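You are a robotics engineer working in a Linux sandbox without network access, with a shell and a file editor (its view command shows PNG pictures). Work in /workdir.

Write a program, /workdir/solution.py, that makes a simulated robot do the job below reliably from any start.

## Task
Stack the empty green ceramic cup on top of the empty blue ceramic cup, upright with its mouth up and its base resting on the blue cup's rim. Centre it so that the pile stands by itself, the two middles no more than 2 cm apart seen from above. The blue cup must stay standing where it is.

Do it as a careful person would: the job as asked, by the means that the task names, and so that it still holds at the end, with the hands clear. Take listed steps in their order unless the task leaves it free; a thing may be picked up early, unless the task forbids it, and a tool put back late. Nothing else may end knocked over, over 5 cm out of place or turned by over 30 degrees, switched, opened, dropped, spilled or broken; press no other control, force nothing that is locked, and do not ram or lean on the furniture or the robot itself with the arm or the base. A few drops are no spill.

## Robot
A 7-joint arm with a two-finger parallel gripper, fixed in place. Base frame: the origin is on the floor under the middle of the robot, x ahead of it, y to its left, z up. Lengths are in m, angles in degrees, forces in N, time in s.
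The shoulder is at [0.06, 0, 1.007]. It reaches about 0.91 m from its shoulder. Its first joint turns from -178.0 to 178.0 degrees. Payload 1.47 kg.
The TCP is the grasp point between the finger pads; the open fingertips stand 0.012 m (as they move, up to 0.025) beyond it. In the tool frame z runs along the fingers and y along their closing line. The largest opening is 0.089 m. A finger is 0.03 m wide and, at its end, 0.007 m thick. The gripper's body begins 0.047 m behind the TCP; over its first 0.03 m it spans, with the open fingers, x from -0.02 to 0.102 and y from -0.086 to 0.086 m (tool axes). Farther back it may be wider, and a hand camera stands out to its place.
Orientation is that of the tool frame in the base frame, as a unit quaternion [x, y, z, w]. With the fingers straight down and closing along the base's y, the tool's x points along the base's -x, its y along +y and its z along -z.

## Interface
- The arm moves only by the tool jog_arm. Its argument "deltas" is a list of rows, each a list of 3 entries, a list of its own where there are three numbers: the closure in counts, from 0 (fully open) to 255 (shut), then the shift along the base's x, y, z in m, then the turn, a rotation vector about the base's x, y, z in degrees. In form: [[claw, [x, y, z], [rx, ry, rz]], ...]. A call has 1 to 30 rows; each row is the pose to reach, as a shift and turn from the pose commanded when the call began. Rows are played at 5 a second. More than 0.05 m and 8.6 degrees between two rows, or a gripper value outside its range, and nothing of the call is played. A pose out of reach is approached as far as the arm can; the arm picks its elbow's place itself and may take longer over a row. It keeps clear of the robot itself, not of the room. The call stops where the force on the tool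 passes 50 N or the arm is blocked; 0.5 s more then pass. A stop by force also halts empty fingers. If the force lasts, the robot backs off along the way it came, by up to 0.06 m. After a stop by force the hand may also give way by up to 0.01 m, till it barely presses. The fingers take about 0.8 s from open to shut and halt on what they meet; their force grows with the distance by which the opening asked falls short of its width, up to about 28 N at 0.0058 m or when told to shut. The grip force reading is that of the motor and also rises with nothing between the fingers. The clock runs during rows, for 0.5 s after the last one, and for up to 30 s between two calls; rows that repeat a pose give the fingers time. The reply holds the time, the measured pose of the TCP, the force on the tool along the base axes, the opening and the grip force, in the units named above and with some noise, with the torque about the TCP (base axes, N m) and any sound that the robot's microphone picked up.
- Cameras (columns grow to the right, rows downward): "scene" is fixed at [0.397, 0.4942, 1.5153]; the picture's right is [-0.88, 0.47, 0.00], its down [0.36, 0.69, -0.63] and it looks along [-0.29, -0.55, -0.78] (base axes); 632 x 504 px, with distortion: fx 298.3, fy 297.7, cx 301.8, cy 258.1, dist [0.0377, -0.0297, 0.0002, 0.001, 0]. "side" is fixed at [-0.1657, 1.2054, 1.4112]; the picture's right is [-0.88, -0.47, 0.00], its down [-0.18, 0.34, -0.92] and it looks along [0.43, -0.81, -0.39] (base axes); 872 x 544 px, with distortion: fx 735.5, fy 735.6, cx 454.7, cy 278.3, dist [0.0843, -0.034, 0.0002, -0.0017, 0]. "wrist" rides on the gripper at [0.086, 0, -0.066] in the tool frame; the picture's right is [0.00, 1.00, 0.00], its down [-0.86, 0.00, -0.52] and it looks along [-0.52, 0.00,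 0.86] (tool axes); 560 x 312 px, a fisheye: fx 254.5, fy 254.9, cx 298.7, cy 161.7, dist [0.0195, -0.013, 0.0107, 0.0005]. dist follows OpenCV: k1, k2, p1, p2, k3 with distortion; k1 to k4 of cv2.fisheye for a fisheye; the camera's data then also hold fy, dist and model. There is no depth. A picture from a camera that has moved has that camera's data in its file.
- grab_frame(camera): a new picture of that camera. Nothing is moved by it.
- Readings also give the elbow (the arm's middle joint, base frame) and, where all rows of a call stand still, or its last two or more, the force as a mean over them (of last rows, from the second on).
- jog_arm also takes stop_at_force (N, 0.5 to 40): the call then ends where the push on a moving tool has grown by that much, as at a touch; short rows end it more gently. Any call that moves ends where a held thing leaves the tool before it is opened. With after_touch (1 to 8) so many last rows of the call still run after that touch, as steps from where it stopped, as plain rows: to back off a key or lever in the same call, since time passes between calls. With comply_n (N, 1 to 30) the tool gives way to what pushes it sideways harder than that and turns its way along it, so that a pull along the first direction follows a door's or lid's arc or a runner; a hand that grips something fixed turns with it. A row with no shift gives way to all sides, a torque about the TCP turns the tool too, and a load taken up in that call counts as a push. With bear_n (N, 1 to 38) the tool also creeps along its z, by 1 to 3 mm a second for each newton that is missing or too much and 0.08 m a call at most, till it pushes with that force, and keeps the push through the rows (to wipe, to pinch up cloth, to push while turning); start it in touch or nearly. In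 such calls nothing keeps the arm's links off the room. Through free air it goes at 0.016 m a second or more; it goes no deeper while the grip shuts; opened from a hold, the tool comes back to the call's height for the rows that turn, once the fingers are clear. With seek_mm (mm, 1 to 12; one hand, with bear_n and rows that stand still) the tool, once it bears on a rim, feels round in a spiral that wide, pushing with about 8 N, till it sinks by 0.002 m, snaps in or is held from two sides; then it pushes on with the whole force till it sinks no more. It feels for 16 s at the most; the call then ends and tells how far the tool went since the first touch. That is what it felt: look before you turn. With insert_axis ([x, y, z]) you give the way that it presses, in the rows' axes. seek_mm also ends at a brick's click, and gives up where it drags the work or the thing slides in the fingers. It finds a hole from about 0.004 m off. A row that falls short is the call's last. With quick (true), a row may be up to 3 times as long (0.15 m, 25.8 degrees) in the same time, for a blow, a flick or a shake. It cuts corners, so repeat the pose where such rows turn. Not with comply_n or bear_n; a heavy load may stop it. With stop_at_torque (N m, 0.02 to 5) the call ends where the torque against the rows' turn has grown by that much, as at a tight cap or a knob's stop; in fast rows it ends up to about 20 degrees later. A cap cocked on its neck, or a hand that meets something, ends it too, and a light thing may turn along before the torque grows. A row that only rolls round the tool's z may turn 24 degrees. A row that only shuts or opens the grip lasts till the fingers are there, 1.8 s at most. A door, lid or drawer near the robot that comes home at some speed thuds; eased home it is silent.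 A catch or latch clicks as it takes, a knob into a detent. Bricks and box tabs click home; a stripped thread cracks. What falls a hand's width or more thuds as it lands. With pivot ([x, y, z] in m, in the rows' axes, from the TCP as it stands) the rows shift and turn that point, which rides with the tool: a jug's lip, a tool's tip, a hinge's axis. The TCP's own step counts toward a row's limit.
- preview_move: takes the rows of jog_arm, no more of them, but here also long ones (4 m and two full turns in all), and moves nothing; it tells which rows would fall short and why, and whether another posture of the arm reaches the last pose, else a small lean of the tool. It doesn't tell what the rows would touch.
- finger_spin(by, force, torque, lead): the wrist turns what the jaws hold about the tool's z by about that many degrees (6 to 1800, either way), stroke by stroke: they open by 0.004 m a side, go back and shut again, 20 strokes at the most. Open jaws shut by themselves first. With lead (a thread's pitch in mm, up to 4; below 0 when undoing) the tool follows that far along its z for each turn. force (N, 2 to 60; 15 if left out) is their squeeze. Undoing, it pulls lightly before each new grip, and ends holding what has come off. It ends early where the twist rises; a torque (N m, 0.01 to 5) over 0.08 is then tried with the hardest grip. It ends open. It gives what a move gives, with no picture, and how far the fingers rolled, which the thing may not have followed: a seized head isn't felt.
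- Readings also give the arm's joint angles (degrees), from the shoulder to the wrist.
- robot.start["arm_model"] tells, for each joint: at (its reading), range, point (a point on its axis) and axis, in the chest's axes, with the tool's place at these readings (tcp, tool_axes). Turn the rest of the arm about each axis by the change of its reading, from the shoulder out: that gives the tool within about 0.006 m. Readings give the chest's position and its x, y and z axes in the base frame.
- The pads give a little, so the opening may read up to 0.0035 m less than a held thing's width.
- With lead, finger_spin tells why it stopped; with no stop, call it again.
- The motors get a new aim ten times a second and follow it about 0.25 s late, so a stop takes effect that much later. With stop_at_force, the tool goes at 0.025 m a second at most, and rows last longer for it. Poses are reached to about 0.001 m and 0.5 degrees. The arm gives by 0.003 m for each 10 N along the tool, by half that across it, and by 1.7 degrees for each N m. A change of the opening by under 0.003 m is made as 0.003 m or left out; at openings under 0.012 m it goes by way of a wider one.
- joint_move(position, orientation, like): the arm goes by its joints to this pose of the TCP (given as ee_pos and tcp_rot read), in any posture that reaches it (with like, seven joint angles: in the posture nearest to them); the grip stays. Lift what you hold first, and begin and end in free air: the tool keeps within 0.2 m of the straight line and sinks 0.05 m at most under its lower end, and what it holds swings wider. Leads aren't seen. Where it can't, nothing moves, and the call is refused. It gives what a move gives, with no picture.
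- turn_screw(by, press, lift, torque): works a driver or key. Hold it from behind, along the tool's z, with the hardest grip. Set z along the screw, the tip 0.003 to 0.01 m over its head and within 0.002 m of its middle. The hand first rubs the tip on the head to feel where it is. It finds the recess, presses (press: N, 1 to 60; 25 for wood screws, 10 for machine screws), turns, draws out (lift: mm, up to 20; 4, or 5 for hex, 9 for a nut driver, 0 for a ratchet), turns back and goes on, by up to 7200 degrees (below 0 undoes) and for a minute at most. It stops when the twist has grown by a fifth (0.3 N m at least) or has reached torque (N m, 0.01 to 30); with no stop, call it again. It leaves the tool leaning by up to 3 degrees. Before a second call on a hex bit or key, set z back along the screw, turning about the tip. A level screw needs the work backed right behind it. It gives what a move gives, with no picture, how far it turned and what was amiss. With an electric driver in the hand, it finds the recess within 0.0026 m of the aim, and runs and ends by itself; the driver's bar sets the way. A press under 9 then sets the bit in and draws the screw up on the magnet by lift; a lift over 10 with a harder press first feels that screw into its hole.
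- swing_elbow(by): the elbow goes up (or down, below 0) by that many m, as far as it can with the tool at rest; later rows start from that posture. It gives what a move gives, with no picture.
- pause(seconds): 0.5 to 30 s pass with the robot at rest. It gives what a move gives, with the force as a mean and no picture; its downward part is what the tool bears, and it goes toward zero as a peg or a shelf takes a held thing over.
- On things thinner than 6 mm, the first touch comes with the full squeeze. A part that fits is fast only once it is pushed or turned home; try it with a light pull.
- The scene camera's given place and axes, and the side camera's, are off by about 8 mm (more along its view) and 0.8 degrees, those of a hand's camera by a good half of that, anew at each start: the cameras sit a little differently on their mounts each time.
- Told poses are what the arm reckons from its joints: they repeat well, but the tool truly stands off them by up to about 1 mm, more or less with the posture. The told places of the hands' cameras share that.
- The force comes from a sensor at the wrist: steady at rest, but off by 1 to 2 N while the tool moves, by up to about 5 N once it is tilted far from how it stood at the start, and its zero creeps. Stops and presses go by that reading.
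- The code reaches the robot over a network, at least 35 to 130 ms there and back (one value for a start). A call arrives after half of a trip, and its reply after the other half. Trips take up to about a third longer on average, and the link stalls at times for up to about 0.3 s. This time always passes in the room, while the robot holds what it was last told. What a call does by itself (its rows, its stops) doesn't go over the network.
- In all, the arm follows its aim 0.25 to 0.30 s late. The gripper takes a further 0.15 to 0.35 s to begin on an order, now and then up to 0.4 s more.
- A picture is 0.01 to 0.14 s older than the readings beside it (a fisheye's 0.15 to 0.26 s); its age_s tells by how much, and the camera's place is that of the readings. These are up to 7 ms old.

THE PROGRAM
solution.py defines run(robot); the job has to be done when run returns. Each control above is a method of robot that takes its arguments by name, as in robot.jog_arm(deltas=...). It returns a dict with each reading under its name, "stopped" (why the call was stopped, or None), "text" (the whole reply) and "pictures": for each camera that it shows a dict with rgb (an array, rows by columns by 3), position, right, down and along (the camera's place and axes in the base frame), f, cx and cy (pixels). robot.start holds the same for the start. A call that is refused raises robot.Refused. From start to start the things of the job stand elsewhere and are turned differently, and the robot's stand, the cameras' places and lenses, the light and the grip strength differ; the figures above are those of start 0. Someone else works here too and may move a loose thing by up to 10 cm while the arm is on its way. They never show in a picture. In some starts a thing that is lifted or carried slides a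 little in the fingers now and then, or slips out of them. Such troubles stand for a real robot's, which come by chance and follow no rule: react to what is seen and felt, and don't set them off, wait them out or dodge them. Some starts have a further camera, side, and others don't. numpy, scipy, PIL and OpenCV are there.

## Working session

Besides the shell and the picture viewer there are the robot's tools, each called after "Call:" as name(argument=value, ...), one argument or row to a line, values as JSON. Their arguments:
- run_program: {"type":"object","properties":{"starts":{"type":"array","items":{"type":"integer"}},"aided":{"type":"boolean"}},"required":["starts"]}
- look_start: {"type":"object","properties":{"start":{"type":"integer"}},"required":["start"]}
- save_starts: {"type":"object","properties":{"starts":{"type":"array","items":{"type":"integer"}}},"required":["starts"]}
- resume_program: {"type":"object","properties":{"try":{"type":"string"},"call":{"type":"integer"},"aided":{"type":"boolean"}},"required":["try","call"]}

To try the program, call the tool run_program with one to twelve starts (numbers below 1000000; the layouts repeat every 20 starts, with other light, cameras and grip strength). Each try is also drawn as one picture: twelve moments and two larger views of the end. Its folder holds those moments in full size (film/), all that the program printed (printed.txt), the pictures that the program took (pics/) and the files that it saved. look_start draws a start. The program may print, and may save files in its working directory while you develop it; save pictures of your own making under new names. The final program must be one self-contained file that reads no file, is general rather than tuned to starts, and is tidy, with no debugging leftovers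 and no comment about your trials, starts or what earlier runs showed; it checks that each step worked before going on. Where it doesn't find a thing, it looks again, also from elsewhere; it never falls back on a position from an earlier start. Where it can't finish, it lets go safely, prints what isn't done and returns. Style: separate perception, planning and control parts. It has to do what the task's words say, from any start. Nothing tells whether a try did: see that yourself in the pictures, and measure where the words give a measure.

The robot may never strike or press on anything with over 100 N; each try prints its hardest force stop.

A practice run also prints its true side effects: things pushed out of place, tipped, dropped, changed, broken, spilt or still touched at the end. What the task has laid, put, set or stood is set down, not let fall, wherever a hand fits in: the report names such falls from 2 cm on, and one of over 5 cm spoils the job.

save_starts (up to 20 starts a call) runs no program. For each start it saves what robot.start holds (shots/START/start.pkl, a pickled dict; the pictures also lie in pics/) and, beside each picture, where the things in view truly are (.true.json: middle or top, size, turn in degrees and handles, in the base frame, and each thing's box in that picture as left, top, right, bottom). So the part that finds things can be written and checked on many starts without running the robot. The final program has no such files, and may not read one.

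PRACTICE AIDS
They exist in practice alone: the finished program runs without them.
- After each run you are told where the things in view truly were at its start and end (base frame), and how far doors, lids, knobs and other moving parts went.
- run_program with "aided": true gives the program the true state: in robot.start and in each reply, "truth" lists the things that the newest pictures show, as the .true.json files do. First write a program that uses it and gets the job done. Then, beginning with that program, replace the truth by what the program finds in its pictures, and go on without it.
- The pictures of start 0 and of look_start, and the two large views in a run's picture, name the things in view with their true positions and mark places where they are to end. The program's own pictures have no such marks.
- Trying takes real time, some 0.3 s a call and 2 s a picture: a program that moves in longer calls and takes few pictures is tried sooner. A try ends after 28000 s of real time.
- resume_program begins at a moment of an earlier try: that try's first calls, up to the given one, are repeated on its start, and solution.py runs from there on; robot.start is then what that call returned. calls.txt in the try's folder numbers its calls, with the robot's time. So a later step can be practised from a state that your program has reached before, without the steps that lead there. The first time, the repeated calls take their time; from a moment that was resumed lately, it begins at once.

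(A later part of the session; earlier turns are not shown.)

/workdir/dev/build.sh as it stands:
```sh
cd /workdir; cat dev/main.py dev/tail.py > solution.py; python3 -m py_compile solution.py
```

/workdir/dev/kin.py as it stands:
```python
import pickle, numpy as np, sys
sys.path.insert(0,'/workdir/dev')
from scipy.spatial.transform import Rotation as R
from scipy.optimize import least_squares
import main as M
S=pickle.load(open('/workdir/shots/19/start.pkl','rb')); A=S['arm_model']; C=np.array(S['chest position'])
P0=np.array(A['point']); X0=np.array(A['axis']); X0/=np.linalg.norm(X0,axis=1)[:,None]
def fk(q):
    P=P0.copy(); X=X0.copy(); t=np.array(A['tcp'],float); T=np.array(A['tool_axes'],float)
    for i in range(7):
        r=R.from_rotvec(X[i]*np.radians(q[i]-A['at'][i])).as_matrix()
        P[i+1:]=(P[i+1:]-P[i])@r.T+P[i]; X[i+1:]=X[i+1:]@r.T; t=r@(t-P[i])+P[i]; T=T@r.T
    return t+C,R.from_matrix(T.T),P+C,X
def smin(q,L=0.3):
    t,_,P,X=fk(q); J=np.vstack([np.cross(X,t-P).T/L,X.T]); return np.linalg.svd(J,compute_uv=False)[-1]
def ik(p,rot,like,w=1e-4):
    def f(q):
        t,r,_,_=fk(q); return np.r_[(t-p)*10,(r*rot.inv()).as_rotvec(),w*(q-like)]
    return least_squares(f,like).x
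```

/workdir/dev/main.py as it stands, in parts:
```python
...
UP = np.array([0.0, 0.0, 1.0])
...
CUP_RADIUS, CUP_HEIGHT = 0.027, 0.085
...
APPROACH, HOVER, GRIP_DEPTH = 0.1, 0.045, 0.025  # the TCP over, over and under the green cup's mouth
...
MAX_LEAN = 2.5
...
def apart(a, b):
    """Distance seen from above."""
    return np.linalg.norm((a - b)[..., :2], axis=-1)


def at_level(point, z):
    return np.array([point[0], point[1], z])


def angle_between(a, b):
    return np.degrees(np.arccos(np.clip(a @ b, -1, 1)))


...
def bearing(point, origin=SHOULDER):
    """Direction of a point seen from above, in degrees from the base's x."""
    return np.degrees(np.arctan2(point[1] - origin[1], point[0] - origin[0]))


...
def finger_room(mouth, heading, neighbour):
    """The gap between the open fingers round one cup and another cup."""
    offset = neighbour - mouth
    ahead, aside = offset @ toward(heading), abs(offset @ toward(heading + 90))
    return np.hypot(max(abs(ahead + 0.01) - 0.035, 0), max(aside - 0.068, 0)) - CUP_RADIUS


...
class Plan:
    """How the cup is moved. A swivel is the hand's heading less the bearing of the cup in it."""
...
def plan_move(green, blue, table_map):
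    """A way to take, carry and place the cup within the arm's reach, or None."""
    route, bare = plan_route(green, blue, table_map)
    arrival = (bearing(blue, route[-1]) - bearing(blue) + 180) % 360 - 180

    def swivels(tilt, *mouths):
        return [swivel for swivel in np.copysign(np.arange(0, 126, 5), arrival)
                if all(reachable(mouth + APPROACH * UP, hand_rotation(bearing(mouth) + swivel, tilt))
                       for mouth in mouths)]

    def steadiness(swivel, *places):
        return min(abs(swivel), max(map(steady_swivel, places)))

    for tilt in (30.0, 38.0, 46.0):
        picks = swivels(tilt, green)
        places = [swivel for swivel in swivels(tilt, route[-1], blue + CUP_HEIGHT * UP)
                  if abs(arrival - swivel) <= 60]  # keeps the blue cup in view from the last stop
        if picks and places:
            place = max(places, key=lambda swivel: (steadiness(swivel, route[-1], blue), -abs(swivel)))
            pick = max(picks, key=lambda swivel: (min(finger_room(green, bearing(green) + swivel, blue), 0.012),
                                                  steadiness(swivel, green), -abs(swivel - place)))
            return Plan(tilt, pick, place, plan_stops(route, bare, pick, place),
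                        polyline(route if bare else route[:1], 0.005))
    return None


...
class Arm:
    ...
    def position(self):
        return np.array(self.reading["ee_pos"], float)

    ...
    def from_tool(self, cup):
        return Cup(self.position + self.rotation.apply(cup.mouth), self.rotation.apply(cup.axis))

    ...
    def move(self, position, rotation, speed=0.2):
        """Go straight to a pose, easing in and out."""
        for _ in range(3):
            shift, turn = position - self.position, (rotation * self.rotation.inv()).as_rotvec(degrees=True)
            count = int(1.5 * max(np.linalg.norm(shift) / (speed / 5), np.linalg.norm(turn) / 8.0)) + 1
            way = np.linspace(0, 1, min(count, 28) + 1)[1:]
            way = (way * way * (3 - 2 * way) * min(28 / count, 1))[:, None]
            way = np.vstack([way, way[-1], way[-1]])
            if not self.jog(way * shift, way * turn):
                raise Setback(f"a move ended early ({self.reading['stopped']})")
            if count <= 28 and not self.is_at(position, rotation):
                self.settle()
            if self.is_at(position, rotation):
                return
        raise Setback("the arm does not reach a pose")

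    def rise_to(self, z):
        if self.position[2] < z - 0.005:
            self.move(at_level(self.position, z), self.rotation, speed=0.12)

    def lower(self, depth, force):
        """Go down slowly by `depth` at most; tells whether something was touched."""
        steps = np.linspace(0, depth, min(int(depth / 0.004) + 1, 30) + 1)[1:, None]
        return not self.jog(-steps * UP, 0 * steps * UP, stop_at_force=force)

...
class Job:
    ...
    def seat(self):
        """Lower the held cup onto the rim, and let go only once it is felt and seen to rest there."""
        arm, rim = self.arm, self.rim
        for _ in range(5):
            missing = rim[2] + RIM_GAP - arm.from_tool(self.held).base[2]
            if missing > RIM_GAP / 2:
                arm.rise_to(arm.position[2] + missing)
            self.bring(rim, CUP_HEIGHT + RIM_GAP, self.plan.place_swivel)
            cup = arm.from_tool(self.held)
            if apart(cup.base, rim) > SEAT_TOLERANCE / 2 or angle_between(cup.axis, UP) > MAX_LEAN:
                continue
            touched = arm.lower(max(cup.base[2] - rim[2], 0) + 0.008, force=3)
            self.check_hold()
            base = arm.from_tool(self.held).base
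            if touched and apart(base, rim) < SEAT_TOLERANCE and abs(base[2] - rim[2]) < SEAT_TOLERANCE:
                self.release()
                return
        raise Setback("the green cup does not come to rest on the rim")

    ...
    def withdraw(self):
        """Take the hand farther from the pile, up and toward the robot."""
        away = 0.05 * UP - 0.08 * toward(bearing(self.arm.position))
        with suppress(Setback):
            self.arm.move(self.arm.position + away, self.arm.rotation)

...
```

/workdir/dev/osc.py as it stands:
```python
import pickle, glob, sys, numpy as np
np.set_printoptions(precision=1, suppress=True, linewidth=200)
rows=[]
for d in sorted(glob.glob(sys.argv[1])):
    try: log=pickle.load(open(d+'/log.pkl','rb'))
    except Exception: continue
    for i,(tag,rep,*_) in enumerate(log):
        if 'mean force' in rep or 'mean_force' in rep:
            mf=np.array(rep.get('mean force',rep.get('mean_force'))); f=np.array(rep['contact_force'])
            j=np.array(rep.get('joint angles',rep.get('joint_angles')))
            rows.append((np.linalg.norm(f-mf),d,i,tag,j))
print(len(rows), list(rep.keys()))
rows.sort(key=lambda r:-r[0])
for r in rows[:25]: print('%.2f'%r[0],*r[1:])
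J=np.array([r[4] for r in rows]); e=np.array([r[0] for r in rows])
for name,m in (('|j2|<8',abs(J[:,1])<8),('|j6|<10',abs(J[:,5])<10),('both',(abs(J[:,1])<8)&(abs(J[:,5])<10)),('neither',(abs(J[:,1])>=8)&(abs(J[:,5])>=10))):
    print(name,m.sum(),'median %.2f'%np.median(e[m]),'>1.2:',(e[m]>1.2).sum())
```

```bash
cd /workdir; cp dev/main.py dev/main_v4.py; python3 - <<'E'
s=open('dev/main.py').read()
old=s[s.index("    for tilt in (30.0, 38.0, 46.0):"):s.index("            return Plan(tilt, pick, place,")]
new='''    def room(swivel, place):
        return finger_room(place, bearing(place) + swivel, blue)

    for tilt in (30.0, 38.0):
        picks = swivels(tilt, green)
        places = [swivel for swivel in swivels(tilt, route[-1], blue + CUP_HEIGHT * UP)
                  if abs(arrival - swivel) <= 60]  # keeps the blue cup in view from the last stop
        if picks and places:
            place = max(places, key=lambda swivel: (steadiness(swivel, route[-1], blue),
                                                    min(room(swivel, route[-1]), 0.005), -abs(swivel)))
            pick = max(picks, key=lambda swivel: (min(room(swivel, green), 0.012),
                                                  steadiness(swivel, green), -abs(swivel - place)))
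'''
s=s.replace(old,new)
old=s[s.index("        with suppress(Setback):\n            if apart(place, arm.position) > 0.02:"):s.index("            cup = arm.from_tool(self.held)\n            if angle_between(cup.axis, UP) > MAX_LEAN:\n                rotation")]
new='''        across = apart(place, arm.position) > 0.02
        with suppress(Setback):
            if across:
                arm.rise_to(self.level + CUP_HEIGHT + GRIP_DEPTH)
        with suppress(Setback):
            if across:
                arm.move(at_level(place, arm.position[2]), arm.rotation, speed=0.12)
'''
s=s.replace(old,new)
open('dev/main.py','w').write(s)
E
diff dev/main_v4.py dev/main.py; cd dev; python3 k2.py
```

```text
466c466,469
<     for tilt in (30.0, 38.0, 46.0):
---
>     def room(swivel, place):
>         return finger_room(place, bearing(place) + swivel, blue)
> 
>     for tilt in (30.0, 38.0):
471,472c474,476
<             place = max(places, key=lambda swivel: (steadiness(swivel, route[-1], blue), -abs(swivel)))
<             pick = max(picks, key=lambda swivel: (min(finger_room(green, bearing(green) + swivel, blue), 0.012),
---
>             place = max(places, key=lambda swivel: (steadiness(swivel, route[-1], blue),
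>                                                     min(room(swivel, route[-1]), 0.005), -abs(swivel)))
>             pick = max(picks, key=lambda swivel: (min(room(swivel, green), 0.012),
825a830
>         across = apart(place, arm.position) > 0.02
827c832
<             if apart(place, arm.position) > 0.02:
---
>             if across:
828a834,835
>         with suppress(Setback):
>             if across:
 0 rg 0.47 rb 0.59 pick  -45 place  -45 smin 0.239 | moved: 0.213 (5, 0.39, 0.82, -45) fails 0 {30.0} room 0.155
 1 rg 0.55 rb 0.62 pick  -45 place  -45 smin 0.261 | moved: 0.236 (5, 0.46, 0.82, -45) fails 0 {30.0} room 0.111
 2 rg 0.64 rb 0.47 pick  -70 place  -70 smin 0.335 | moved: 0.193 (1, 0.72, 0.86, -70) fails 0 {30.0} room 0.138
 3 rg 0.59 rb 0.51 pick  -70 place  -70 smin 0.366 | moved: 0.205 (8, 0.66, 0.86, -95) fails 0 {30.0} room 0.016
 4 rg 0.63 rb 0.73 pick  -25 place  -20 smin 0.234 | moved: 0.205 (5, 0.58, 0.84, -28) fails 0 {30.0} room 0.266
 5 rg 0.57 rb 0.62 pick  -45 place  -45 smin 0.271 | moved: 0.240 (5, 0.48, 0.82, -45) fails 0 {30.0} room 0.050
 6 rg 0.54 rb 0.78 pick  -45 place   -5 smin 0.205 | moved: 0.154 (5, 0.54, 0.84, -22) fails 0 {30.0} room 0.378
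 7 rg 0.50 rb 0.65 pick  -45 place  -40 smin 0.245 | moved: 0.222 (6, 0.41, 0.82, -45) fails 0 {30.0} room 0.311
 8 rg 0.53 rb 0.58 pick  -45 place  -45 smin 0.254 | moved: 0.231 (5, 0.44, 0.82, -45) fails 0 {30.0} room 0.177
 9 rg 0.48 rb 0.59 pick  -45 place  -45 smin 0.240 | moved: 0.213 (5, 0.39, 0.82, -45) fails 0 {30.0} room 0.184
10 rg 0.57 rb 0.71 pick  -45 place  -15 smin 0.196 | moved: 0.181 (2, 0.59, 0.84, -18) fails 0 {30.0} room 0.416
11 rg 0.49 rb 0.71 pick  -45 place  -20 smin 0.214 | moved: 0.199 (4, 0.53, 0.84, -32) fails 0 {30.0} room 0.214
12 rg 0.59 rb 0.43 pick  -75 place  -75 smin 0.365 | moved: 0.193 (1, 0.68, 0.86, -90) fails 0 {30.0} room 0.087
13 rg 0.48 rb 0.49 pick  -45 place  -45 smin 0.240 | moved: 0.214 (5, 0.39, 0.82, -45) fails 0 {30.0} room 0.079
14 rg 0.49 rb 0.66 pick  -45 place  -40 smin 0.243 | moved: 0.218 (5, 0.4, 0.82, -45) fails 0 {30.0} room 0.115
15 rg 0.63 rb 0.66 pick  -30 place  -30 smin 0.218 | moved: 0.218 (3, 0.58, 0.84, -30) fails 0 {30.0} room 0.358
16 rg 0.57 rb 0.59 pick  -45 place  -45 smin 0.269 | moved: 0.243 (5, 0.49, 0.82, -45) fails 0 {30.0} room 0.299
17 rg 0.58 rb 0.48 pick  125 place  125 smin 0.243 | moved: 0.199 (2, 0.64, 0.86, -105) fails 0 {30.0} room 0.018
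18 rg 0.60 rb 0.55 pick  -60 place  -60 smin 0.348 | moved: 0.240 (1, 0.68, 0.86, -80) fails 0 {30.0} room 0.028
19 rg 0.56 rb 0.65 pick   45 place   45 smin 0.269 | moved: 0.240 (5, 0.48, 0.82, 45) fails 0 {30.0} room 0.016
```

```bash
cd /workdir; python3 - <<'E'
s=open('dev/main.py').read()
old=s[s.index("        across = apart(place, arm.position) > 0.02"):s.index("        for _ in range(3):\n            touched = arm.lower(")]
new='''        if apart(place, arm.position) > 0.02:
            with suppress(Setback):
                arm.rise_to(self.level + CUP_HEIGHT + GRIP_DEPTH)
            with suppress(Setback):
                arm.move(at_level(place, arm.position[2]), arm.rotation, speed=0.12)
        cup = arm.from_tool(self.held)
        if angle_between(cup.axis, UP) > MAX_LEAN:
            rotation = Rotation.align_vectors([UP], [cup.axis])[0] * arm.rotation
            base = at_level(place, max(cup.base[2], table + 0.01))
            with suppress(Setback):
                arm.move(base - rotation.apply(self.held.base), rotation, speed=0.1)
'''
s=s.replace(old,new)
open('dev/main.py','w').write(s)
E
sed -n 808,866p dev/main.py; sh dev/build.sh; cat dev/tail.py
```

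```text
        """Take the hand farther from the pile, up and toward the robot."""
        away = 0.05 * UP - 0.08 * toward(bearing(self.arm.position))
        with suppress(Setback):
            self.arm.move(self.arm.position + away, self.arm.rotation)

    def let_go(self):
        """After a setback: stand the cup on the table if it is still held, and clear the hand."""
        arm = self.arm
        if arm.claw == SHUT:
            arm.grip(SHUT)  # lets fingers that have lost the cup close fully
            if arm.width < 0.003:
                arm.rise_to(self.level + HOVER)
            else:
                for place in choose_refuges(self.plan, arm.position, self.seen["blue"]):
                    if self.stand_down(place):
                        break
            self.release()
        arm.rise_to(self.level + APPROACH)

    def stand_down(self, place):
        """Level the held cup over a free place and lower it; tells whether something bears it."""
        arm, table = self.arm, self.level - CUP_HEIGHT
        if apart(place, arm.position) > 0.02:
            with suppress(Setback):
                arm.rise_to(self.level + CUP_HEIGHT + GRIP_DEPTH)
            with suppress(Setback):
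                arm.move(at_level(place, arm.position[2]), arm.rotation, speed=0.12)
        cup = arm.from_tool(self.held)
        if angle_between(cup.axis, UP) > MAX_LEAN:
            rotation = Rotation.align_vectors([UP], [cup.axis])[0] * arm.rotation
            base = at_level(place, max(cup.base[2], table + 0.01))
            with suppress(Setback):
                arm.move(base - rotation.apply(self.held.base), rotation, speed=0.1)
        for _ in range(3):
            touched = arm.lower(max(arm.from_tool(self.held).base[2] - table, 0) + 0.012, force=3)
            if arm.from_tool(self.held).base[2] - table < SEAT_TOLERANCE:
                break
        return touched


def run(robot):
    job = Job(robot)
    for _ in range(ATTEMPTS):
        try:
            offset = job.attempt()
        except (Setback, robot.Refused) as setback:
            print(f"Setback: {setback}.")
            try:
                job.let_go()
            except (Setback, robot.Refused) as trouble:
                print(f"While letting go: {trouble}.")
        else:
            print(f"Done: the green cup stands on the blue cup, {1000 * offset:.1f} mm off its middle.")
            return
    print("Not done: the green cup does not stand on the blue cup.")


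# ---- development wrapper
_run = run


def run(robot):
    import pickle, sys
    log = [("start", robot.start, {k: v for k, v in robot.start.items() if k != "pictures"})]

    class Spy:
        Refused = robot.Refused
        start = robot.start

        def __getattr__(self, name):
            def call(**kw):
                rep = getattr(robot, name)(**kw)
                f, names = sys._getframe(1), []
                while f:
                    if f.f_code.co_qualname.startswith("Job."):
                        names.append(f.f_code.co_name)
                    f = f.f_back
                last = {k: v for k, v in rep.items() if k != "pictures"} if "ee_pos" in rep else log[-1][2]
                log.append(("/".join(names[::-1][1:]) or "/".join(names), dict(rep, call=name, args=kw), last))
                return rep
            return call

    fits = []
    g = globals()
    _fit = g["fit_cup"]

    def spy_fit(view, cup, free_axis=False):
        out = _fit(view, cup, free_axis)
        fits.append((len(log) - 1, view.colour, out[0].mouth, out[0].axis, out[1]))
        return out
    g["fit_cup"] = spy_fit
    jobs = []
    init = Job.__init__
    Job.__init__ = lambda self, r: (jobs.append(self), init(self, r))[1]
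    try:
        _run(Spy())
    finally:
        pickle.dump(log, open("log.pkl", "wb"))
        pickle.dump(dict(mount=jobs[0].mount, plan=jobs[0].plan and vars(jobs[0].plan), level=jobs[0].level, fits=fits), open("mount.pkl", "wb"))
```

Call:
run_program(
  starts=[77,26,39,23,32,42],
  aided=true,
)

```text
start 77: the program ran to its end; ended at 50 s after 32 calls; force stops 0; side effects: none; picture: runs/013_start77/film.png
truly, at the start (base frame, m): pencil pot middle [0.526, 0.352, 0.802], turned 164.0 degrees; paint brush pot middle [0.433, 0.297, 0.802], turned 67.0 degrees
truly, at the end (base frame, m): pencil pot middle [0.433, 0.297, 0.887], turned 164.0 degrees; paint brush pot middle [0.433, 0.297, 0.802], turned 67.0 degrees; press-out ring middle [0.621, 0.494, 0.775], turned -45.0 degrees
Done: the green cup stands on the blue cup, 0.3 mm off its middle.

start 26: the program ran to its end; ended at 74 s after 49 calls; force stops 0; side effects: none; picture: runs/013_start26/film.png
truly, at the start (base frame, m): pencil pot middle [0.293, 0.487, 0.802], turned -99.0 degrees; paint brush pot middle [0.792, 0.262, 0.802], turned 80.0 degrees
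truly, at the end (base frame, m): pencil pot middle [0.792, 0.261, 0.887], turned -128.0 degrees; paint brush pot middle [0.792, 0.262, 0.802], turned 80.0 degrees; press screw middle [1.043, 0.23, 1.0], turned to 0.0 degrees (shut 0.0, open 1800.0); backing card middle [0.855, 0.382, 0.761], turned -41.0 degrees; press-out ring middle [0.656, 0.529, 0.775], turned -45.0 degrees; press yoke middle [1.053, 0.241, 0.87], slid to 0.0 (shut 0.0, open 0.06); press platen middle [1.053, 0.241, 0.844], slid to -0.0 (shut 0.0, open 0.014)
truly, parts that move: board clip turns from 0 (shut) to 28 (open) degrees: -0 at the start, -0 to -0 on the way, -0 at the end; press platen slides from 0 (shut) to 14 (open) mm: -0 at the start, -0 to -0 on the way, -0 at the end; press yoke slides from 0 (shut) to 60 (open) mm: 0 at the start, 0 to 0 on the way, 0 at the end; press screw turns from 0 (shut) to 1800 (open) degrees: 0 at the start, 0 to 0 on the way, 0 at the end; glue gun trigger turns from 0 (shut) to 16 (open) degrees: -0 at the start, -0 to -0 on the way, -0 at the end; hot-melt stick slides from 0 (shut) to 64 (open) mm: 0 at the start, 0 to 0 on the way, 0 at the end; glue gun switch slides from 0 (shut) to 7 (open) mm: 0 at the start, 0 to 0 on the way, 0 at the end
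Setback: the green cup has moved.
Done: the green cup stands on the blue cup, 0.9 mm off its middle.

start 39: the program ran to its end; ended at 60 s after 39 calls; force stops 0; side effects: none; picture: runs/013_start39/film.png
truly, at the start (base frame, m): pencil pot middle [0.558, 0.265, 0.802], turned 81.0 degrees; paint brush pot middle [0.607, 0.353, 0.802], turned 59.0 degrees
truly, at the end (base frame, m): pencil pot middle [0.607, 0.353, 0.887], turned 80.0 degrees; paint brush pot middle [0.607, 0.353, 0.802], turned 59.0 degrees; press-out ring middle [0.656, 0.458, 0.775], turned -45.0 degrees
Setback: the green cup has moved.
Done: the green cup stands on the blue cup, 0.7 mm off its middle.

start 23: the program ran to its end; ended at 49 s after 32 calls; force stops 0; side effects: none; picture: runs/013_start23/film.png
truly, at the start (base frame, m): pencil pot middle [0.523, 0.365, 0.802], turned -46.0 degrees; paint brush pot middle [0.535, 0.183, 0.802], turned 38.0 degrees
truly, at the end (base frame, m): pencil pot middle [0.535, 0.183, 0.887], turned -63.0 degrees; paint brush pot middle [0.535, 0.183, 0.802], turned 38.0 degrees
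Done: the green cup stands on the blue cup, 0.1 mm off its middle.

start 32: the program ran to its end; ended at 83 s after 53 calls; force stops 0; side effects: none; picture: runs/013_start32/film.png
truly, at the start (base frame, m): pencil pot middle [0.354, 0.513, 0.802], turned -64.0 degrees; paint brush pot middle [0.413, 0.249, 0.802], turned 51.0 degrees
truly, at the end (base frame, m): pencil pot middle [0.413, 0.249, 0.887], turned -103.0 degrees; paint brush pot middle [0.413, 0.249, 0.802], turned 51.0 degrees
truly, parts that move: board clip turns from 0 (shut) to 28 (open) degrees: -0 at the start, -0 to -0 on the way, -0 at the end
Setback: the green cup has slid too far in the fingers.
Done: the green cup stands on the blue cup, 0.6 mm off its middle.

start 42: the program ran to its end; ended at 73 s after 45 calls; force stops 0; side effects: none; picture: runs/013_start42/film.png
truly, at the start (base frame, m): pencil pot middle [0.328, 0.58, 0.802], turned -132.0 degrees; paint brush pot middle [0.433, 0.279, 0.802], turned -136.0 degrees
truly, at the end (base frame, m): pencil pot middle [0.433, 0.282, 0.887], turned -154.0 degrees; paint brush pot middle [0.433, 0.279, 0.802], turned -136.0 degrees; press-out ring middle [0.585, 0.458, 0.775], turned -45.0 degrees
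truly, parts that move: board clip turns from 0 (shut) to 28 (open) degrees: -0 at the start, -0 to -0 on the way, -0 at the end
Setback: the green cup has moved.
Done: the green cup stands on the blue cup, 2.1 mm off its middle.
```

```bash
cd /workdir; ls runs | tail -8; python3 dev/report.py 'runs/013*' 2>&1 | tail -20; python3 dev/osc.py 'runs/013*' 2>&1 | tail -12; cp dev/main.py solution.py; python3 -m py_compile solution.py && wc -l solution.py; grep -nE "truth|pickle|open\(|imwrite|save" solution.py; python3 -m pyflakes solution.py 2>&1 | head; md5sum solution.py
```

```text
012_start5
012_start6
013_start23
013_start26
013_start32
013_start39
013_start42
013_start77
013_start23    tilt30 sw -70/ -70 low=1 stops=3 lvl=0.8462 | stand 0.92 3.8 | held 0.84 1.0 | blue 0.98 0.5 | pile 0.98 0.4 pauses=0
013_start26    tilt30 sw -25/ -15 low=1 stops=7 lvl=0.8455 | stand 0.80 2.3 | held 0.72 0.9 | blue 0.98 0.6 | pile 0.93 0.5 pauses=0
013_start32    tilt30 sw -75/ -75 low=1 stops=3 lvl=0.8488 | stand 0.82 6.0 | held 0.66 2.1 | blue 0.92 1.5 | pile 0.88 0.6 pauses=0
013_start39    tilt30 sw -45/ -45 low=1 stops=2 lvl=0.8471 | stand 0.87 7.6 | held 0.83 1.1 | blue 0.86 0.7 | pile 0.94 1.1 pauses=0
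013_start42    tilt30 sw -85/ -85 low=1 stops=5 lvl=0.8489 | stand 0.81 6.4 | held 0.76 0.9 | blue 0.94 0.2 | pile 0.94 0.2 pauses=0
013_start77    tilt30 sw 125/ 125 low=1 stops=3 lvl=0.8464 | stand 0.87 8.0 | held 0.77 0.7 | blue 0.88 1.1 | pile 0.96 0.7 pauses=0
0.32 runs/013_start42 25 fetch/take [ 80.1  52.1 -17.9  69.7 -17.8  63.  102.3]
0.31 runs/013_start77 20 fetch/carry/bring [  32.1   41.8   -4.8   78.8   24.2   82.  -142.8]
0.31 runs/013_start39 36 seat/release [ 51.9  22.8 -15.5  94.3 -23.7  46.7  64.5]
0.31 runs/013_start42 29 fetch/carry/bring [ 81.2  38.8 -20.5  89.6 -20.5  57.1 105.6]
0.30 runs/013_start23 32 withdraw [ 53.7 -15.  -11.3 122.5 -33.8  75.9 101.3]
0.29 runs/013_start39 9 fetch/inspect_green [ 57.6  -2.7 -29.  136.7  -3.5  15.1   2.6]
0.29 runs/013_start42 42 seat/release [ 79.5   1.5 -29.6 116.9 -30.9  69.2 110.9]
0.27 runs/013_start39 3 fetch/inspect_green [ 39.6  -2.4 -10.9 137.   -1.2  14.3   0.9]
|j2|<8 27 median 0.17 >1.2: 0
|j6|<10 0 median nan >1.2: 0
both 0 median nan >1.2: 0
neither 94 median 0.17 >1.2: 0
862 solution.py
python3.13: No module named pyflakes
9bf42418b8adf200bdd9150d6f68c40b  solution.py
```

View /workdir/runs/013_start77/film.png

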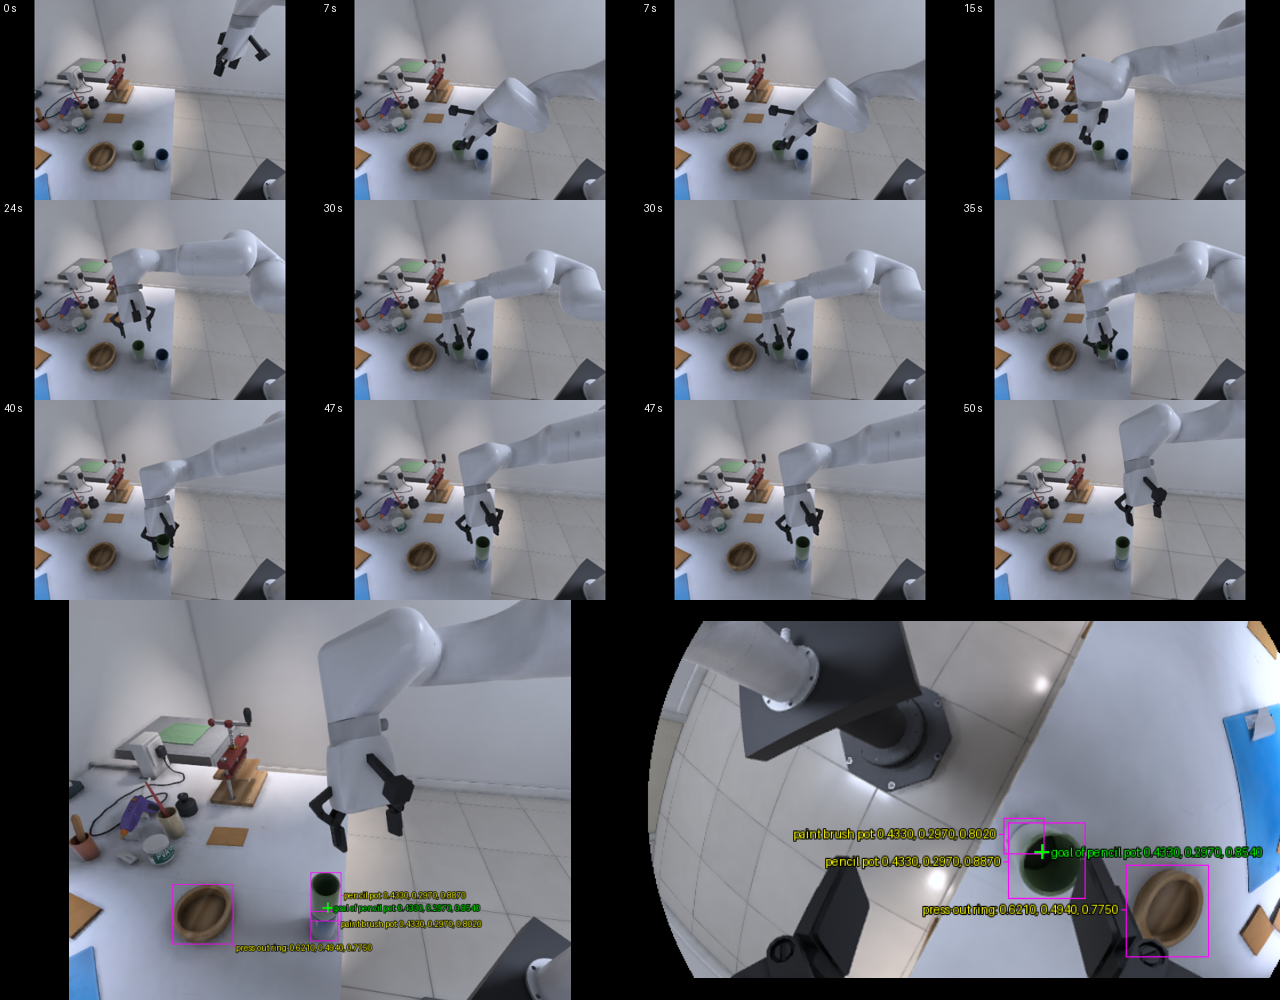

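Call:
run_program(
  starts=[100,101,102,103,104,105,106,107,108,109],
)

```text
start 100: the program ran to its end; ended at 66 s after 43 calls; force stops 0; side effects: none; picture: runs/014_start100/film.png
truly, at the start (base frame, m): pencil pot middle [0.296, 0.412, 0.802], turned -176.0 degrees; paint brush pot middle [0.583, 0.27, 0.802], turned -65.0 degrees
truly, at the end (base frame, m): pencil pot middle [0.582, 0.271, 0.887], turned 163.0 degrees; paint brush pot middle [0.583, 0.27, 0.802], turned -65.0 degrees; press-out ring middle [0.585, 0.458, 0.775], turned -45.0 degrees; backing card middle [0.785, 0.311, 0.761], turned -41.0 degrees
truly, parts that move: board clip turns from 0 (shut) to 28 (open) degrees: -0 at the start, -0 to -0 on the way, -0 at the end; press screw turns from 0 (shut) to 1800 (open) degrees: 0 at the start, 0 to 0 on the way, 0 at the end; press yoke slides from 0 (shut) to 60 (open) mm: 0 at the start, 0 to 0 on the way, 0 at the end; press platen slides from 0 (shut) to 14 (open) mm: -0 at the start, -0 to -0 on the way, -0 at the end
Setback: the green cup has moved.
Done: the green cup stands on the blue cup, 0.8 mm off its middle.

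start 101: the program ran to its end; ended at 52 s after 34 calls; force stops 0; side effects: none; picture: runs/014_start101/film.png
truly, at the start (base frame, m): pencil pot middle [0.35, 0.465, 0.802], turned -3.0 degrees; paint brush pot middle [0.587, 0.32, 0.802], turned 2.0 degrees
truly, at the end (base frame, m): pencil pot middle [0.587, 0.321, 0.887], turned -29.0 degrees; paint brush pot middle [0.587, 0.32, 0.802], turned 2.0 degrees; press-out ring middle [0.621, 0.494, 0.775], turned -45.0 degrees; backing card middle [0.82, 0.347, 0.761], turned -41.0 degrees
truly, parts that move: board clip turns from 0 (shut) to 28 (open) degrees: -0 at the start, -0 to -0 on the way, -0 at the end; press screw turns from 0 (shut) to 1800 (open) degrees: 0 at the start, 0 to 0 on the way, 0 at the end; press yoke slides from 0 (shut) to 60 (open) mm: 0 at the start, 0 to 0 on the way, 0 at the end; press platen slides from 0 (shut) to 14 (open) mm: -0 at the start, -0 to -0 on the way, -0 at the end
Done: the green cup stands on the blue cup, 1.3 mm off its middle.

start 102: the program ran to its end; ended at 71 s after 43 calls; force stops 0; side effects: none; picture: runs/014_start102/film.png
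truly, at the start (base frame, m): pencil pot middle [0.328, 0.58, 0.802], turned -132.0 degrees; paint brush pot middle [0.433, 0.279, 0.802], turned -136.0 degrees
truly, at the end (base frame, m): pencil pot middle [0.432, 0.28, 0.887], turned -155.0 degrees; paint brush pot middle [0.433, 0.279, 0.802], turned -136.0 degrees; press-out ring middle [0.585, 0.458, 0.775], turned -45.0 degrees
truly, parts that move: board clip turns from 0 (shut) to 28 (open) degrees: -0 at the start, -0 to -0 on the way, -0 at the end
Setback: the green cup has moved.
Done: the green cup stands on the blue cup, 0.7 mm off its middle.

start 103: the program ran to its end; ended at 50 s after 32 calls; force stops 0; side effects: none; picture: runs/014_start103/film.png
truly, at the start (base frame, m): pencil pot middle [0.523, 0.365, 0.802], turned -46.0 degrees; paint brush pot middle [0.535, 0.183, 0.802], turned 38.0 degrees
truly, at the end (base frame, m): pencil pot middle [0.535, 0.183, 0.887], turned -63.0 degrees; paint brush pot middle [0.534, 0.183, 0.802], turned 38.0 degrees
Done: the green cup stands on the blue cup, 0.4 mm off its middle.

start 104: the program ran to its end; ended at 87 s after 60 calls; force stops 0; side effects: none; picture: runs/014_start104/film.png
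truly, at the start (base frame, m): pencil pot middle [0.387, 0.543, 0.802], turned 86.0 degrees; paint brush pot middle [0.739, 0.261, 0.802], turned 84.0 degrees
truly, at the end (base frame, m): pencil pot middle [0.739, 0.262, 0.887], turned 52.0 degrees; paint brush pot middle [0.739, 0.261, 0.802], turned 84.0 degrees; backing card middle [0.82, 0.347, 0.761], turned -41.0 degrees; press-out ring middle [0.621, 0.494, 0.775], turned -45.0 degrees; press screw middle [1.008, 0.195, 1.0], turned to 0.0 degrees (shut 0.0, open 1800.0); press yoke middle [1.018, 0.205, 0.87], slid to 0.0 (shut 0.0, open 0.06); glue jar lid middle [0.855, 0.524, 0.817], turned -35.0 degrees; press platen middle [1.018, 0.205, 0.844], slid to -0.0 (shut 0.0, open 0.014)
truly, parts that move: board clip turns from 0 (shut) to 28 (open) degrees: -0 at the start, -0 to -0 on the way, -0 at the end; press platen slides from 0 (shut) to 14 (open) mm: -0 at the start, -0 to -0 on the way, -0 at the end; press yoke slides from 0 (shut) to 60 (open) mm: 0 at the start, 0 to 0 on the way, 0 at the end; glue gun switch slides from 0 (shut) to 7 (open) mm: 0 at the start, 0 to 0 on the way, 0 at the end; glue gun trigger turns from 0 (shut) to 16 (open) degrees: -0 at the start, -0 to -0 on the way, -0 at the end; hot-melt stick slides from 0 (shut) to 64 (open) mm: 0 at the start, 0 to 0 on the way, 0 at the end; press screw turns from 0 (shut) to 1800 (open) degrees: 0 at the start, 0 to 0 on the way, 0 at the end
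Setback: the green cup has slid too far in the fingers.
Done: the green cup stands on the blue cup, 0.6 mm off its middle.

start 105: the program ran to its end; ended at 51 s after 34 calls; force stops 0; side effects: none; picture: runs/014_start105/film.png
truly, at the start (base frame, m): pencil pot middle [0.515, 0.34, 0.802], turned 114.0 degrees; paint brush pot middle [0.655, 0.178, 0.802], turned -167.0 degrees
truly, at the end (base frame, m): pencil pot middle [0.655, 0.179, 0.887], turned 100.0 degrees; paint brush pot middle [0.655, 0.178, 0.802], turned -167.0 degrees
truly, parts that move: press platen slides from 0 (shut) to 14 (open) mm: -0 at the start, -0 to -0 on the way, -0 at the end; press screw turns from 0 (shut) to 1800 (open) degrees: 0 at the start, 0 to 0 on the way, 0 at the end; press yoke slides from 0 (shut) to 60 (open) mm: 0 at the start, 0 to 0 on the way, 0 at the end
Done: the green cup stands on the blue cup, 0.5 mm off its middle.

start 106: the program ran to its end; ended at 177 s after 116 calls; force stops 0; side effects: none; picture: runs/014_start106/film.png
truly, at the start (base frame, m): pencil pot middle [0.293, 0.486, 0.802], turned -99.0 degrees; paint brush pot middle [0.792, 0.262, 0.802], turned 80.0 degrees
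truly, at the end (base frame, m): pencil pot middle [0.792, 0.261, 0.887], turned -114.0 degrees; paint brush pot middle [0.792, 0.262, 0.802], turned 80.0 degrees; press screw middle [1.043, 0.23, 1.0], turned to 0.0 degrees (shut 0.0, open 1800.0); backing card middle [0.856, 0.382, 0.761], turned -41.0 degrees; press-out ring middle [0.656, 0.529, 0.775], turned -45.0 degrees; press yoke middle [1.054, 0.24, 0.87], slid to 0.0 (shut 0.0, open 0.06); press platen middle [1.054, 0.24, 0.844], slid to -0.0 (shut 0.0, open 0.014)
truly, parts that move: board clip turns from 0 (shut) to 28 (open) degrees: -0 at the start, -0 to -0 on the way, -0 at the end; press platen slides from 0 (shut) to 14 (open) mm: -0 at the start, -0 to -0 on the way, -0 at the end; press yoke slides from 0 (shut) to 60 (open) mm: 0 at the start, 0 to 0 on the way, 0 at the end; press screw turns from 0 (shut) to 1800 (open) degrees: 0 at the start, 0 to 0 on the way, 0 at the end; glue gun trigger turns from 0 (shut) to 16 (open) degrees: -0 at the start, -0 to -0 on the way, -0 at the end; hot-melt stick slides from 0 (shut) to 64 (open) mm: 0 at the start, 0 to 0 on the way, 0 at the end; glue gun switch slides from 0 (shut) to 7 (open) mm: 0 at the start, 0 to 0 on the way, 0 at the end
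Setback: the green cup has slid too far in the fingers.
Setback: the green cup has slid too far in the fingers.
Setback: the green cup has slid too far in the fingers.
Setback: the green cup has slid too far in the fingers.
Done: the green cup stands on the blue cup, 0.7 mm off its middle.

start 107: the program ran to its end; ended at 62 s after 38 calls; force stops 0; side effects: none; picture: runs/014_start107/film.png
truly, at the start (base frame, m): pencil pot middle [0.175, 0.484, 0.802], turned -10.0 degrees; paint brush pot middle [0.631, 0.315, 0.802], turned 167.0 degrees; press-out ring middle [0.585, 0.458, 0.775], turned -45.0 degrees
truly, at the end (base frame, m): pencil pot middle [0.631, 0.316, 0.887], turned -53.0 degrees; paint brush pot middle [0.631, 0.315, 0.802], turned 167.0 degrees; press-out ring middle [0.585, 0.458, 0.775], turned -45.0 degrees; backing card middle [0.785, 0.311, 0.761], turned -41.0 degrees; glue jar lid middle [0.82, 0.488, 0.817], turned -35.0 degrees; glue jar middle [0.82, 0.488, 0.79], turned -35.0 degrees
truly, parts that move: board clip turns from 0 (shut) to 28 (open) degrees: -0 at the start, -0 to -0 on the way, -0 at the end; press screw turns from 0 (shut) to 1800 (open) degrees: 0 at the start, 0 to 0 on the way, 0 at the end; press yoke slides from 0 (shut) to 60 (open) mm: 0 at the start, 0 to 0 on the way, 0 at the end; press platen slides from 0 (shut) to 14 (open) mm: -0 at the start, -0 to -0 on the way, -0 at the end; glue gun trigger turns from 0 (shut) to 16 (open) degrees: -0 at the start, -0 to -0 on the way, -0 at the end; glue gun switch slides from 0 (shut) to 7 (open) mm: 0 at the start, 0 to 0 on the way, 0 at the end; hot-melt stick slides from 0 (shut) to 64 (open) mm: 0 at the start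, 0 to 0 on the way, 0 at the end
Done: the green cup stands on the blue cup, 0.9 mm off its middle.

start 108: the program ran to its end; ended at 55 s after 36 calls; force stops 0; side effects: none; picture: runs/014_start108/film.png
truly, at the start (base frame, m): pencil pot middle [0.372, 0.427, 0.802], turned -89.0 degrees; paint brush pot middle [0.616, 0.164, 0.802], turned 123.0 degrees
truly, at the end (base frame, m): pencil pot middle [0.615, 0.165, 0.887], turned -126.0 degrees; paint brush pot middle [0.616, 0.164, 0.802], turned 123.0 degrees
truly, parts that move: board clip turns from 0 (shut) to 28 (open) degrees: -0 at the start, -0 to -0 on the way, -0 at the end; press yoke slides from 0 (shut) to 60 (open) mm: 0 at the start, 0 to 0 on the way, 0 at the end; press platen slides from 0 (shut) to 14 (open) mm: -0 at the start, -0 to -0 on the way, -0 at the end; press screw turns from 0 (shut) to 1800 (open) degrees: 0 at the start, 0 to 0 on the way, 0 at the end
Done: the green cup stands on the blue cup, 1.5 mm off its middle.

start 109: the program ran to its end; ended at 119 s after 74 calls; force stops 0; side effects: none; picture: runs/014_start109/film.png
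truly, at the start (base frame, m): pencil pot middle [0.394, 0.343, 0.802], turned -68.0 degrees; paint brush pot middle [0.647, 0.093, 0.802], turned 115.0 degrees
truly, at the end (base frame, m): pencil pot middle [0.646, 0.093, 0.887], turned -118.0 degrees; paint brush pot middle [0.647, 0.093, 0.802], turned 115.0 degrees; backing card middle [0.785, 0.311, 0.761], turned -41.0 degrees; press screw middle [0.972, 0.16, 1.0], turned to 0.0 degrees (shut 0.0, open 1800.0)
truly, parts that move: press platen slides from 0 (shut) to 14 (open) mm: -0 at the start, -0 to -0 on the way, -0 at the end; press yoke slides from 0 (shut) to 60 (open) mm: 0 at the start, 0 to 0 on the way, 0 at the end; press screw turns from 0 (shut) to 1800 (open) degrees: 0 at the start, 0 to 0 on the way, 0 at the end
Setback: the green cup has slid too far in the fingers.
Setback: the green cup has slid too far in the fingers.
Done: the green cup stands on the blue cup, 0.9 mm off its middle.
```

Call:
run_program(
  starts=[110,111,112,113,114,115,116,117,118,119],
)

```text
start 110: the program ran to its end; ended at 64 s after 42 calls; force stops 0; side effects: none; picture: runs/015_start110/film.png
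truly, at the start (base frame, m): pencil pot middle [0.32, 0.507, 0.802], turned -44.0 degrees; paint brush pot middle [0.765, 0.104, 0.802], turned -165.0 degrees; press-out ring middle [0.656, 0.458, 0.775], turned -45.0 degrees
truly, at the end (base frame, m): pencil pot middle [0.765, 0.103, 0.887], turned -69.0 degrees; paint brush pot middle [0.765, 0.104, 0.802], turned -165.0 degrees; press screw middle [1.043, 0.16, 1.0], turned to 0.0 degrees (shut 0.0, open 1800.0); backing card middle [0.855, 0.311, 0.761], turned -41.0 degrees
truly, parts that move: board clip turns from 0 (shut) to 28 (open) degrees: -0 at the start, -0 to -0 on the way, -0 at the end; press platen slides from 0 (shut) to 14 (open) mm: -0 at the start, -0 to -0 on the way, -0 at the end; press yoke slides from 0 (shut) to 60 (open) mm: 0 at the start, 0 to 0 on the way, 0 at the end; press screw turns from 0 (shut) to 1800 (open) degrees: 0 at the start, 0 to 0 on the way, 0 at the end
Done: the green cup stands on the blue cup, 0.5 mm off its middle.

start 111: the program ran to its end; ended at 54 s after 36 calls; force stops 0; side effects: none; picture: runs/015_start111/film.png
truly, at the start (base frame, m): pencil pot middle [0.341, 0.407, 0.802], turned 174.0 degrees; paint brush pot middle [0.699, 0.319, 0.802], turned 99.0 degrees
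truly, at the end (base frame, m): pencil pot middle [0.699, 0.32, 0.887], turned 170.0 degrees; paint brush pot middle [0.699, 0.319, 0.802], turned 99.0 degrees; press-out ring middle [0.656, 0.458, 0.775], turned -45.0 degrees; backing card middle [0.855, 0.311, 0.761], turned -41.0 degrees; glue jar lid middle [0.891, 0.488, 0.817], turned -35.0 degrees
truly, parts that move: board clip turns from 0 (shut) to 28 (open) degrees: -0 at the start, -0 to -0 on the way, -0 at the end; press screw turns from 0 (shut) to 1800 (open) degrees: 0 at the start, 0 to 0 on the way, 0 at the end; press yoke slides from 0 (shut) to 60 (open) mm: 0 at the start, 0 to 0 on the way, 0 at the end; press platen slides from 0 (shut) to 14 (open) mm: -0 at the start, -0 to -0 on the way, -0 at the end; glue gun trigger turns from 0 (shut) to 16 (open) degrees: -0 at the start, -0 to -0 on the way, -0 at the end; hot-melt stick slides from 0 (shut) to 64 (open) mm: 0 at the start, 0 to 0 on the way, 0 at the end; glue gun switch slides from 0 (shut) to 7 (open) mm: 0 at the start, 0 to 0 on the way, 0 at the end
Done: the green cup stands on the blue cup, 0.8 mm off its middle.

start 112: the program ran to its end; ended at 68 s after 44 calls; force stops 0; side effects: none; picture: runs/015_start112/film.png
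truly, at the start (base frame, m): pencil pot middle [0.353, 0.514, 0.802], turned -64.0 degrees; paint brush pot middle [0.413, 0.249, 0.802], turned 51.0 degrees; press-out ring middle [0.585, 0.458, 0.775], turned -45.0 degrees
truly, at the end (base frame, m): pencil pot middle [0.412, 0.25, 0.887], turned -86.0 degrees; paint brush pot middle [0.413, 0.249, 0.802], turned 51.0 degrees
truly, parts that move: board clip turns from 0 (shut) to 28 (open) degrees: -0 at the start, -0 to -0 on the way, -0 at the end
Setback: the green cup is not seen standing where it was.
Done: the green cup stands on the blue cup, 1.1 mm off its middle.

start 113: the program ran to its end; ended at 70 s after 45 calls; force stops 0; side effects: none; picture: runs/015_start113/film.png
truly, at the start (base frame, m): pencil pot middle [0.322, 0.4, 0.802], turned -65.0 degrees; paint brush pot middle [0.499, 0.21, 0.802], turned -95.0 degrees
truly, at the end (base frame, m): pencil pot middle [0.499, 0.21, 0.887], turned -98.0 degrees; paint brush pot middle [0.499, 0.21, 0.802], turned -95.0 degrees
truly, parts that move: board clip turns from 0 (shut) to 28 (open) degrees: -0 at the start, -0 to -0 on the way, -0 at the end
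Setback: the green cup has moved.
Done: the green cup stands on the blue cup, 0.1 mm off its middle.

start 114: the program ran to its end; ended at 67 s after 41 calls; force stops 0; side effects: none; picture: runs/015_start114/film.png
truly, at the start (base frame, m): pencil pot middle [0.413, 0.34, 0.802], turned -124.0 degrees; paint brush pot middle [0.662, 0.272, 0.802], turned 27.0 degrees
truly, at the end (base frame, m): pencil pot middle [0.662, 0.271, 0.887], turned -123.0 degrees; paint brush pot middle [0.662, 0.272, 0.802], turned 27.0 degrees; press-out ring middle [0.621, 0.494, 0.775], turned -45.0 degrees; backing card middle [0.82, 0.347, 0.761], turned -41.0 degrees
truly, parts that move: press platen slides from 0 (shut) to 14 (open) mm: -0 at the start, -0 to -0 on the way, -0 at the end; press yoke slides from 0 (shut) to 60 (open) mm: 0 at the start, 0 to 0 on the way, 0 at the end; press screw turns from 0 (shut) to 1800 (open) degrees: 0 at the start, 0 to 0 on the way, 0 at the end
Setback: the green cup has moved.
Done: the green cup stands on the blue cup, 0.9 mm off its middle.

start 115: the program ran to its end; ended at 155 s after 108 calls; force stops 0; side effects: none; picture: runs/015_start115/film.png
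truly, at the start (base frame, m): pencil pot middle [0.318, 0.573, 0.802], turned -145.0 degrees; paint brush pot middle [0.698, 0.179, 0.802], turned -38.0 degrees
truly, at the end (base frame, m): pencil pot middle [0.697, 0.18, 0.887], turned 171.0 degrees; paint brush pot middle [0.698, 0.179, 0.802], turned -38.0 degrees; backing card middle [0.82, 0.347, 0.761], turned -41.0 degrees; press screw middle [1.008, 0.195, 1.0], turned to 0.0 degrees (shut 0.0, open 1800.0); press-out ring middle [0.621, 0.494, 0.775], turned -45.0 degrees
truly, parts that move: board clip turns from 0 (shut) to 28 (open) degrees: -0 at the start, -0 to -0 on the way, -0 at the end; press platen slides from 0 (shut) to 14 (open) mm: -0 at the start, -0 to -0 on the way, -0 at the end; press yoke slides from 0 (shut) to 60 (open) mm: 0 at the start, 0 to 0 on the way, 0 at the end; press screw turns from 0 (shut) to 1800 (open) degrees: 0 at the start, 0 to 0 on the way, 0 at the end
Setback: the green cup has moved.
Setback: the green cup has slid too far in the fingers.
Setback: the green cup has slid too far in the fingers.
Setback: the green cup has slid too far in the fingers.
Done: the green cup stands on the blue cup, 0.5 mm off its middle.

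start 116: the program ran to its end; ended at 87 s after 59 calls; force stops 0; side effects: none; picture: runs/015_start116/film.png
truly, at the start (base frame, m): pencil pot middle [0.3, 0.522, 0.802], turned 123.0 degrees; paint brush pot middle [0.627, 0.161, 0.802], turned -41.0 degrees; press-out ring middle [0.585, 0.458, 0.775], turned -45.0 degrees
truly, at the end (base frame, m): pencil pot middle [0.626, 0.163, 0.887], turned 74.0 degrees; paint brush pot middle [0.627, 0.161, 0.802], turned -41.0 degrees; press-out ring middle [0.585, 0.458, 0.775], turned -45.0 degrees; backing card middle [0.785, 0.311, 0.761], turned -41.0 degrees
truly, parts that move: board clip turns from 0 (shut) to 28 (open) degrees: -0 at the start, -0 to -0 on the way, -0 at the end; press platen slides from 0 (shut) to 14 (open) mm: -0 at the start, -0 to -0 on the way, -0 at the end; press yoke slides from 0 (shut) to 60 (open) mm: 0 at the start, 0 to 0 on the way, 0 at the end; press screw turns from 0 (shut) to 1800 (open) degrees: 0 at the start, 0 to 0 on the way, 0 at the end
Setback: the green cup has slid too far in the fingers.
Done: the green cup stands on the blue cup, 1.5 mm off its middle.

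start 117: the program ran to its end; ended at 69 s after 41 calls; force stops 0; side effects: none; picture: runs/015_start117/film.png
truly, at the start (base frame, m): pencil pot middle [0.526, 0.352, 0.802], turned 164.0 degrees; paint brush pot middle [0.433, 0.297, 0.802], turned 67.0 degrees
truly, at the end (base frame, m): pencil pot middle [0.433, 0.298, 0.887], turned -174.0 degrees; paint brush pot middle [0.433, 0.297, 0.802], turned 67.0 degrees; press-out ring middle [0.621, 0.494, 0.775], turned -45.0 degrees
Setback: the green cup has moved.
Done: the green cup stands on the blue cup, 0.9 mm off its middle.

start 118: the program ran to its end; ended at 83 s after 53 calls; force stops 0; side effects: none; picture: runs/015_start118/film.png
truly, at the start (base frame, m): pencil pot middle [0.31, 0.542, 0.802], turned -178.0 degrees; paint brush pot middle [0.445, 0.386, 0.802], turned 0.0 degrees
truly, at the end (base frame, m): pencil pot middle [0.446, 0.387, 0.887], turned 168.0 degrees; paint brush pot middle [0.445, 0.386, 0.802], turned 0.0 degrees; press-out ring middle [0.585, 0.529, 0.775], turned -45.0 degrees
truly, parts that move: board clip turns from 0 (shut) to 28 (open) degrees: -0 at the start, -0 to -0 on the way, -0 at the end
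Setback: the green cup has slid too far in the fingers.
Done: the green cup stands on the blue cup, 0.7 mm off its middle.

start 119: the program ran to its end; ended at 61 s after 39 calls; force stops 0; side effects: none; picture: runs/015_start119/film.png
truly, at the start (base frame, m): pencil pot middle [0.558, 0.265, 0.802], turned 81.0 degrees; paint brush pot middle [0.607, 0.353, 0.802], turned 59.0 degrees
truly, at the end (base frame, m): pencil pot middle [0.606, 0.354, 0.887], turned 80.0 degrees; paint brush pot middle [0.607, 0.353, 0.802], turned 59.0 degrees; press-out ring middle [0.656, 0.458, 0.775], turned -45.0 degrees
Setback: the green cup has moved.
Done: the green cup stands on the blue cup, 1.2 mm off its middle.
```

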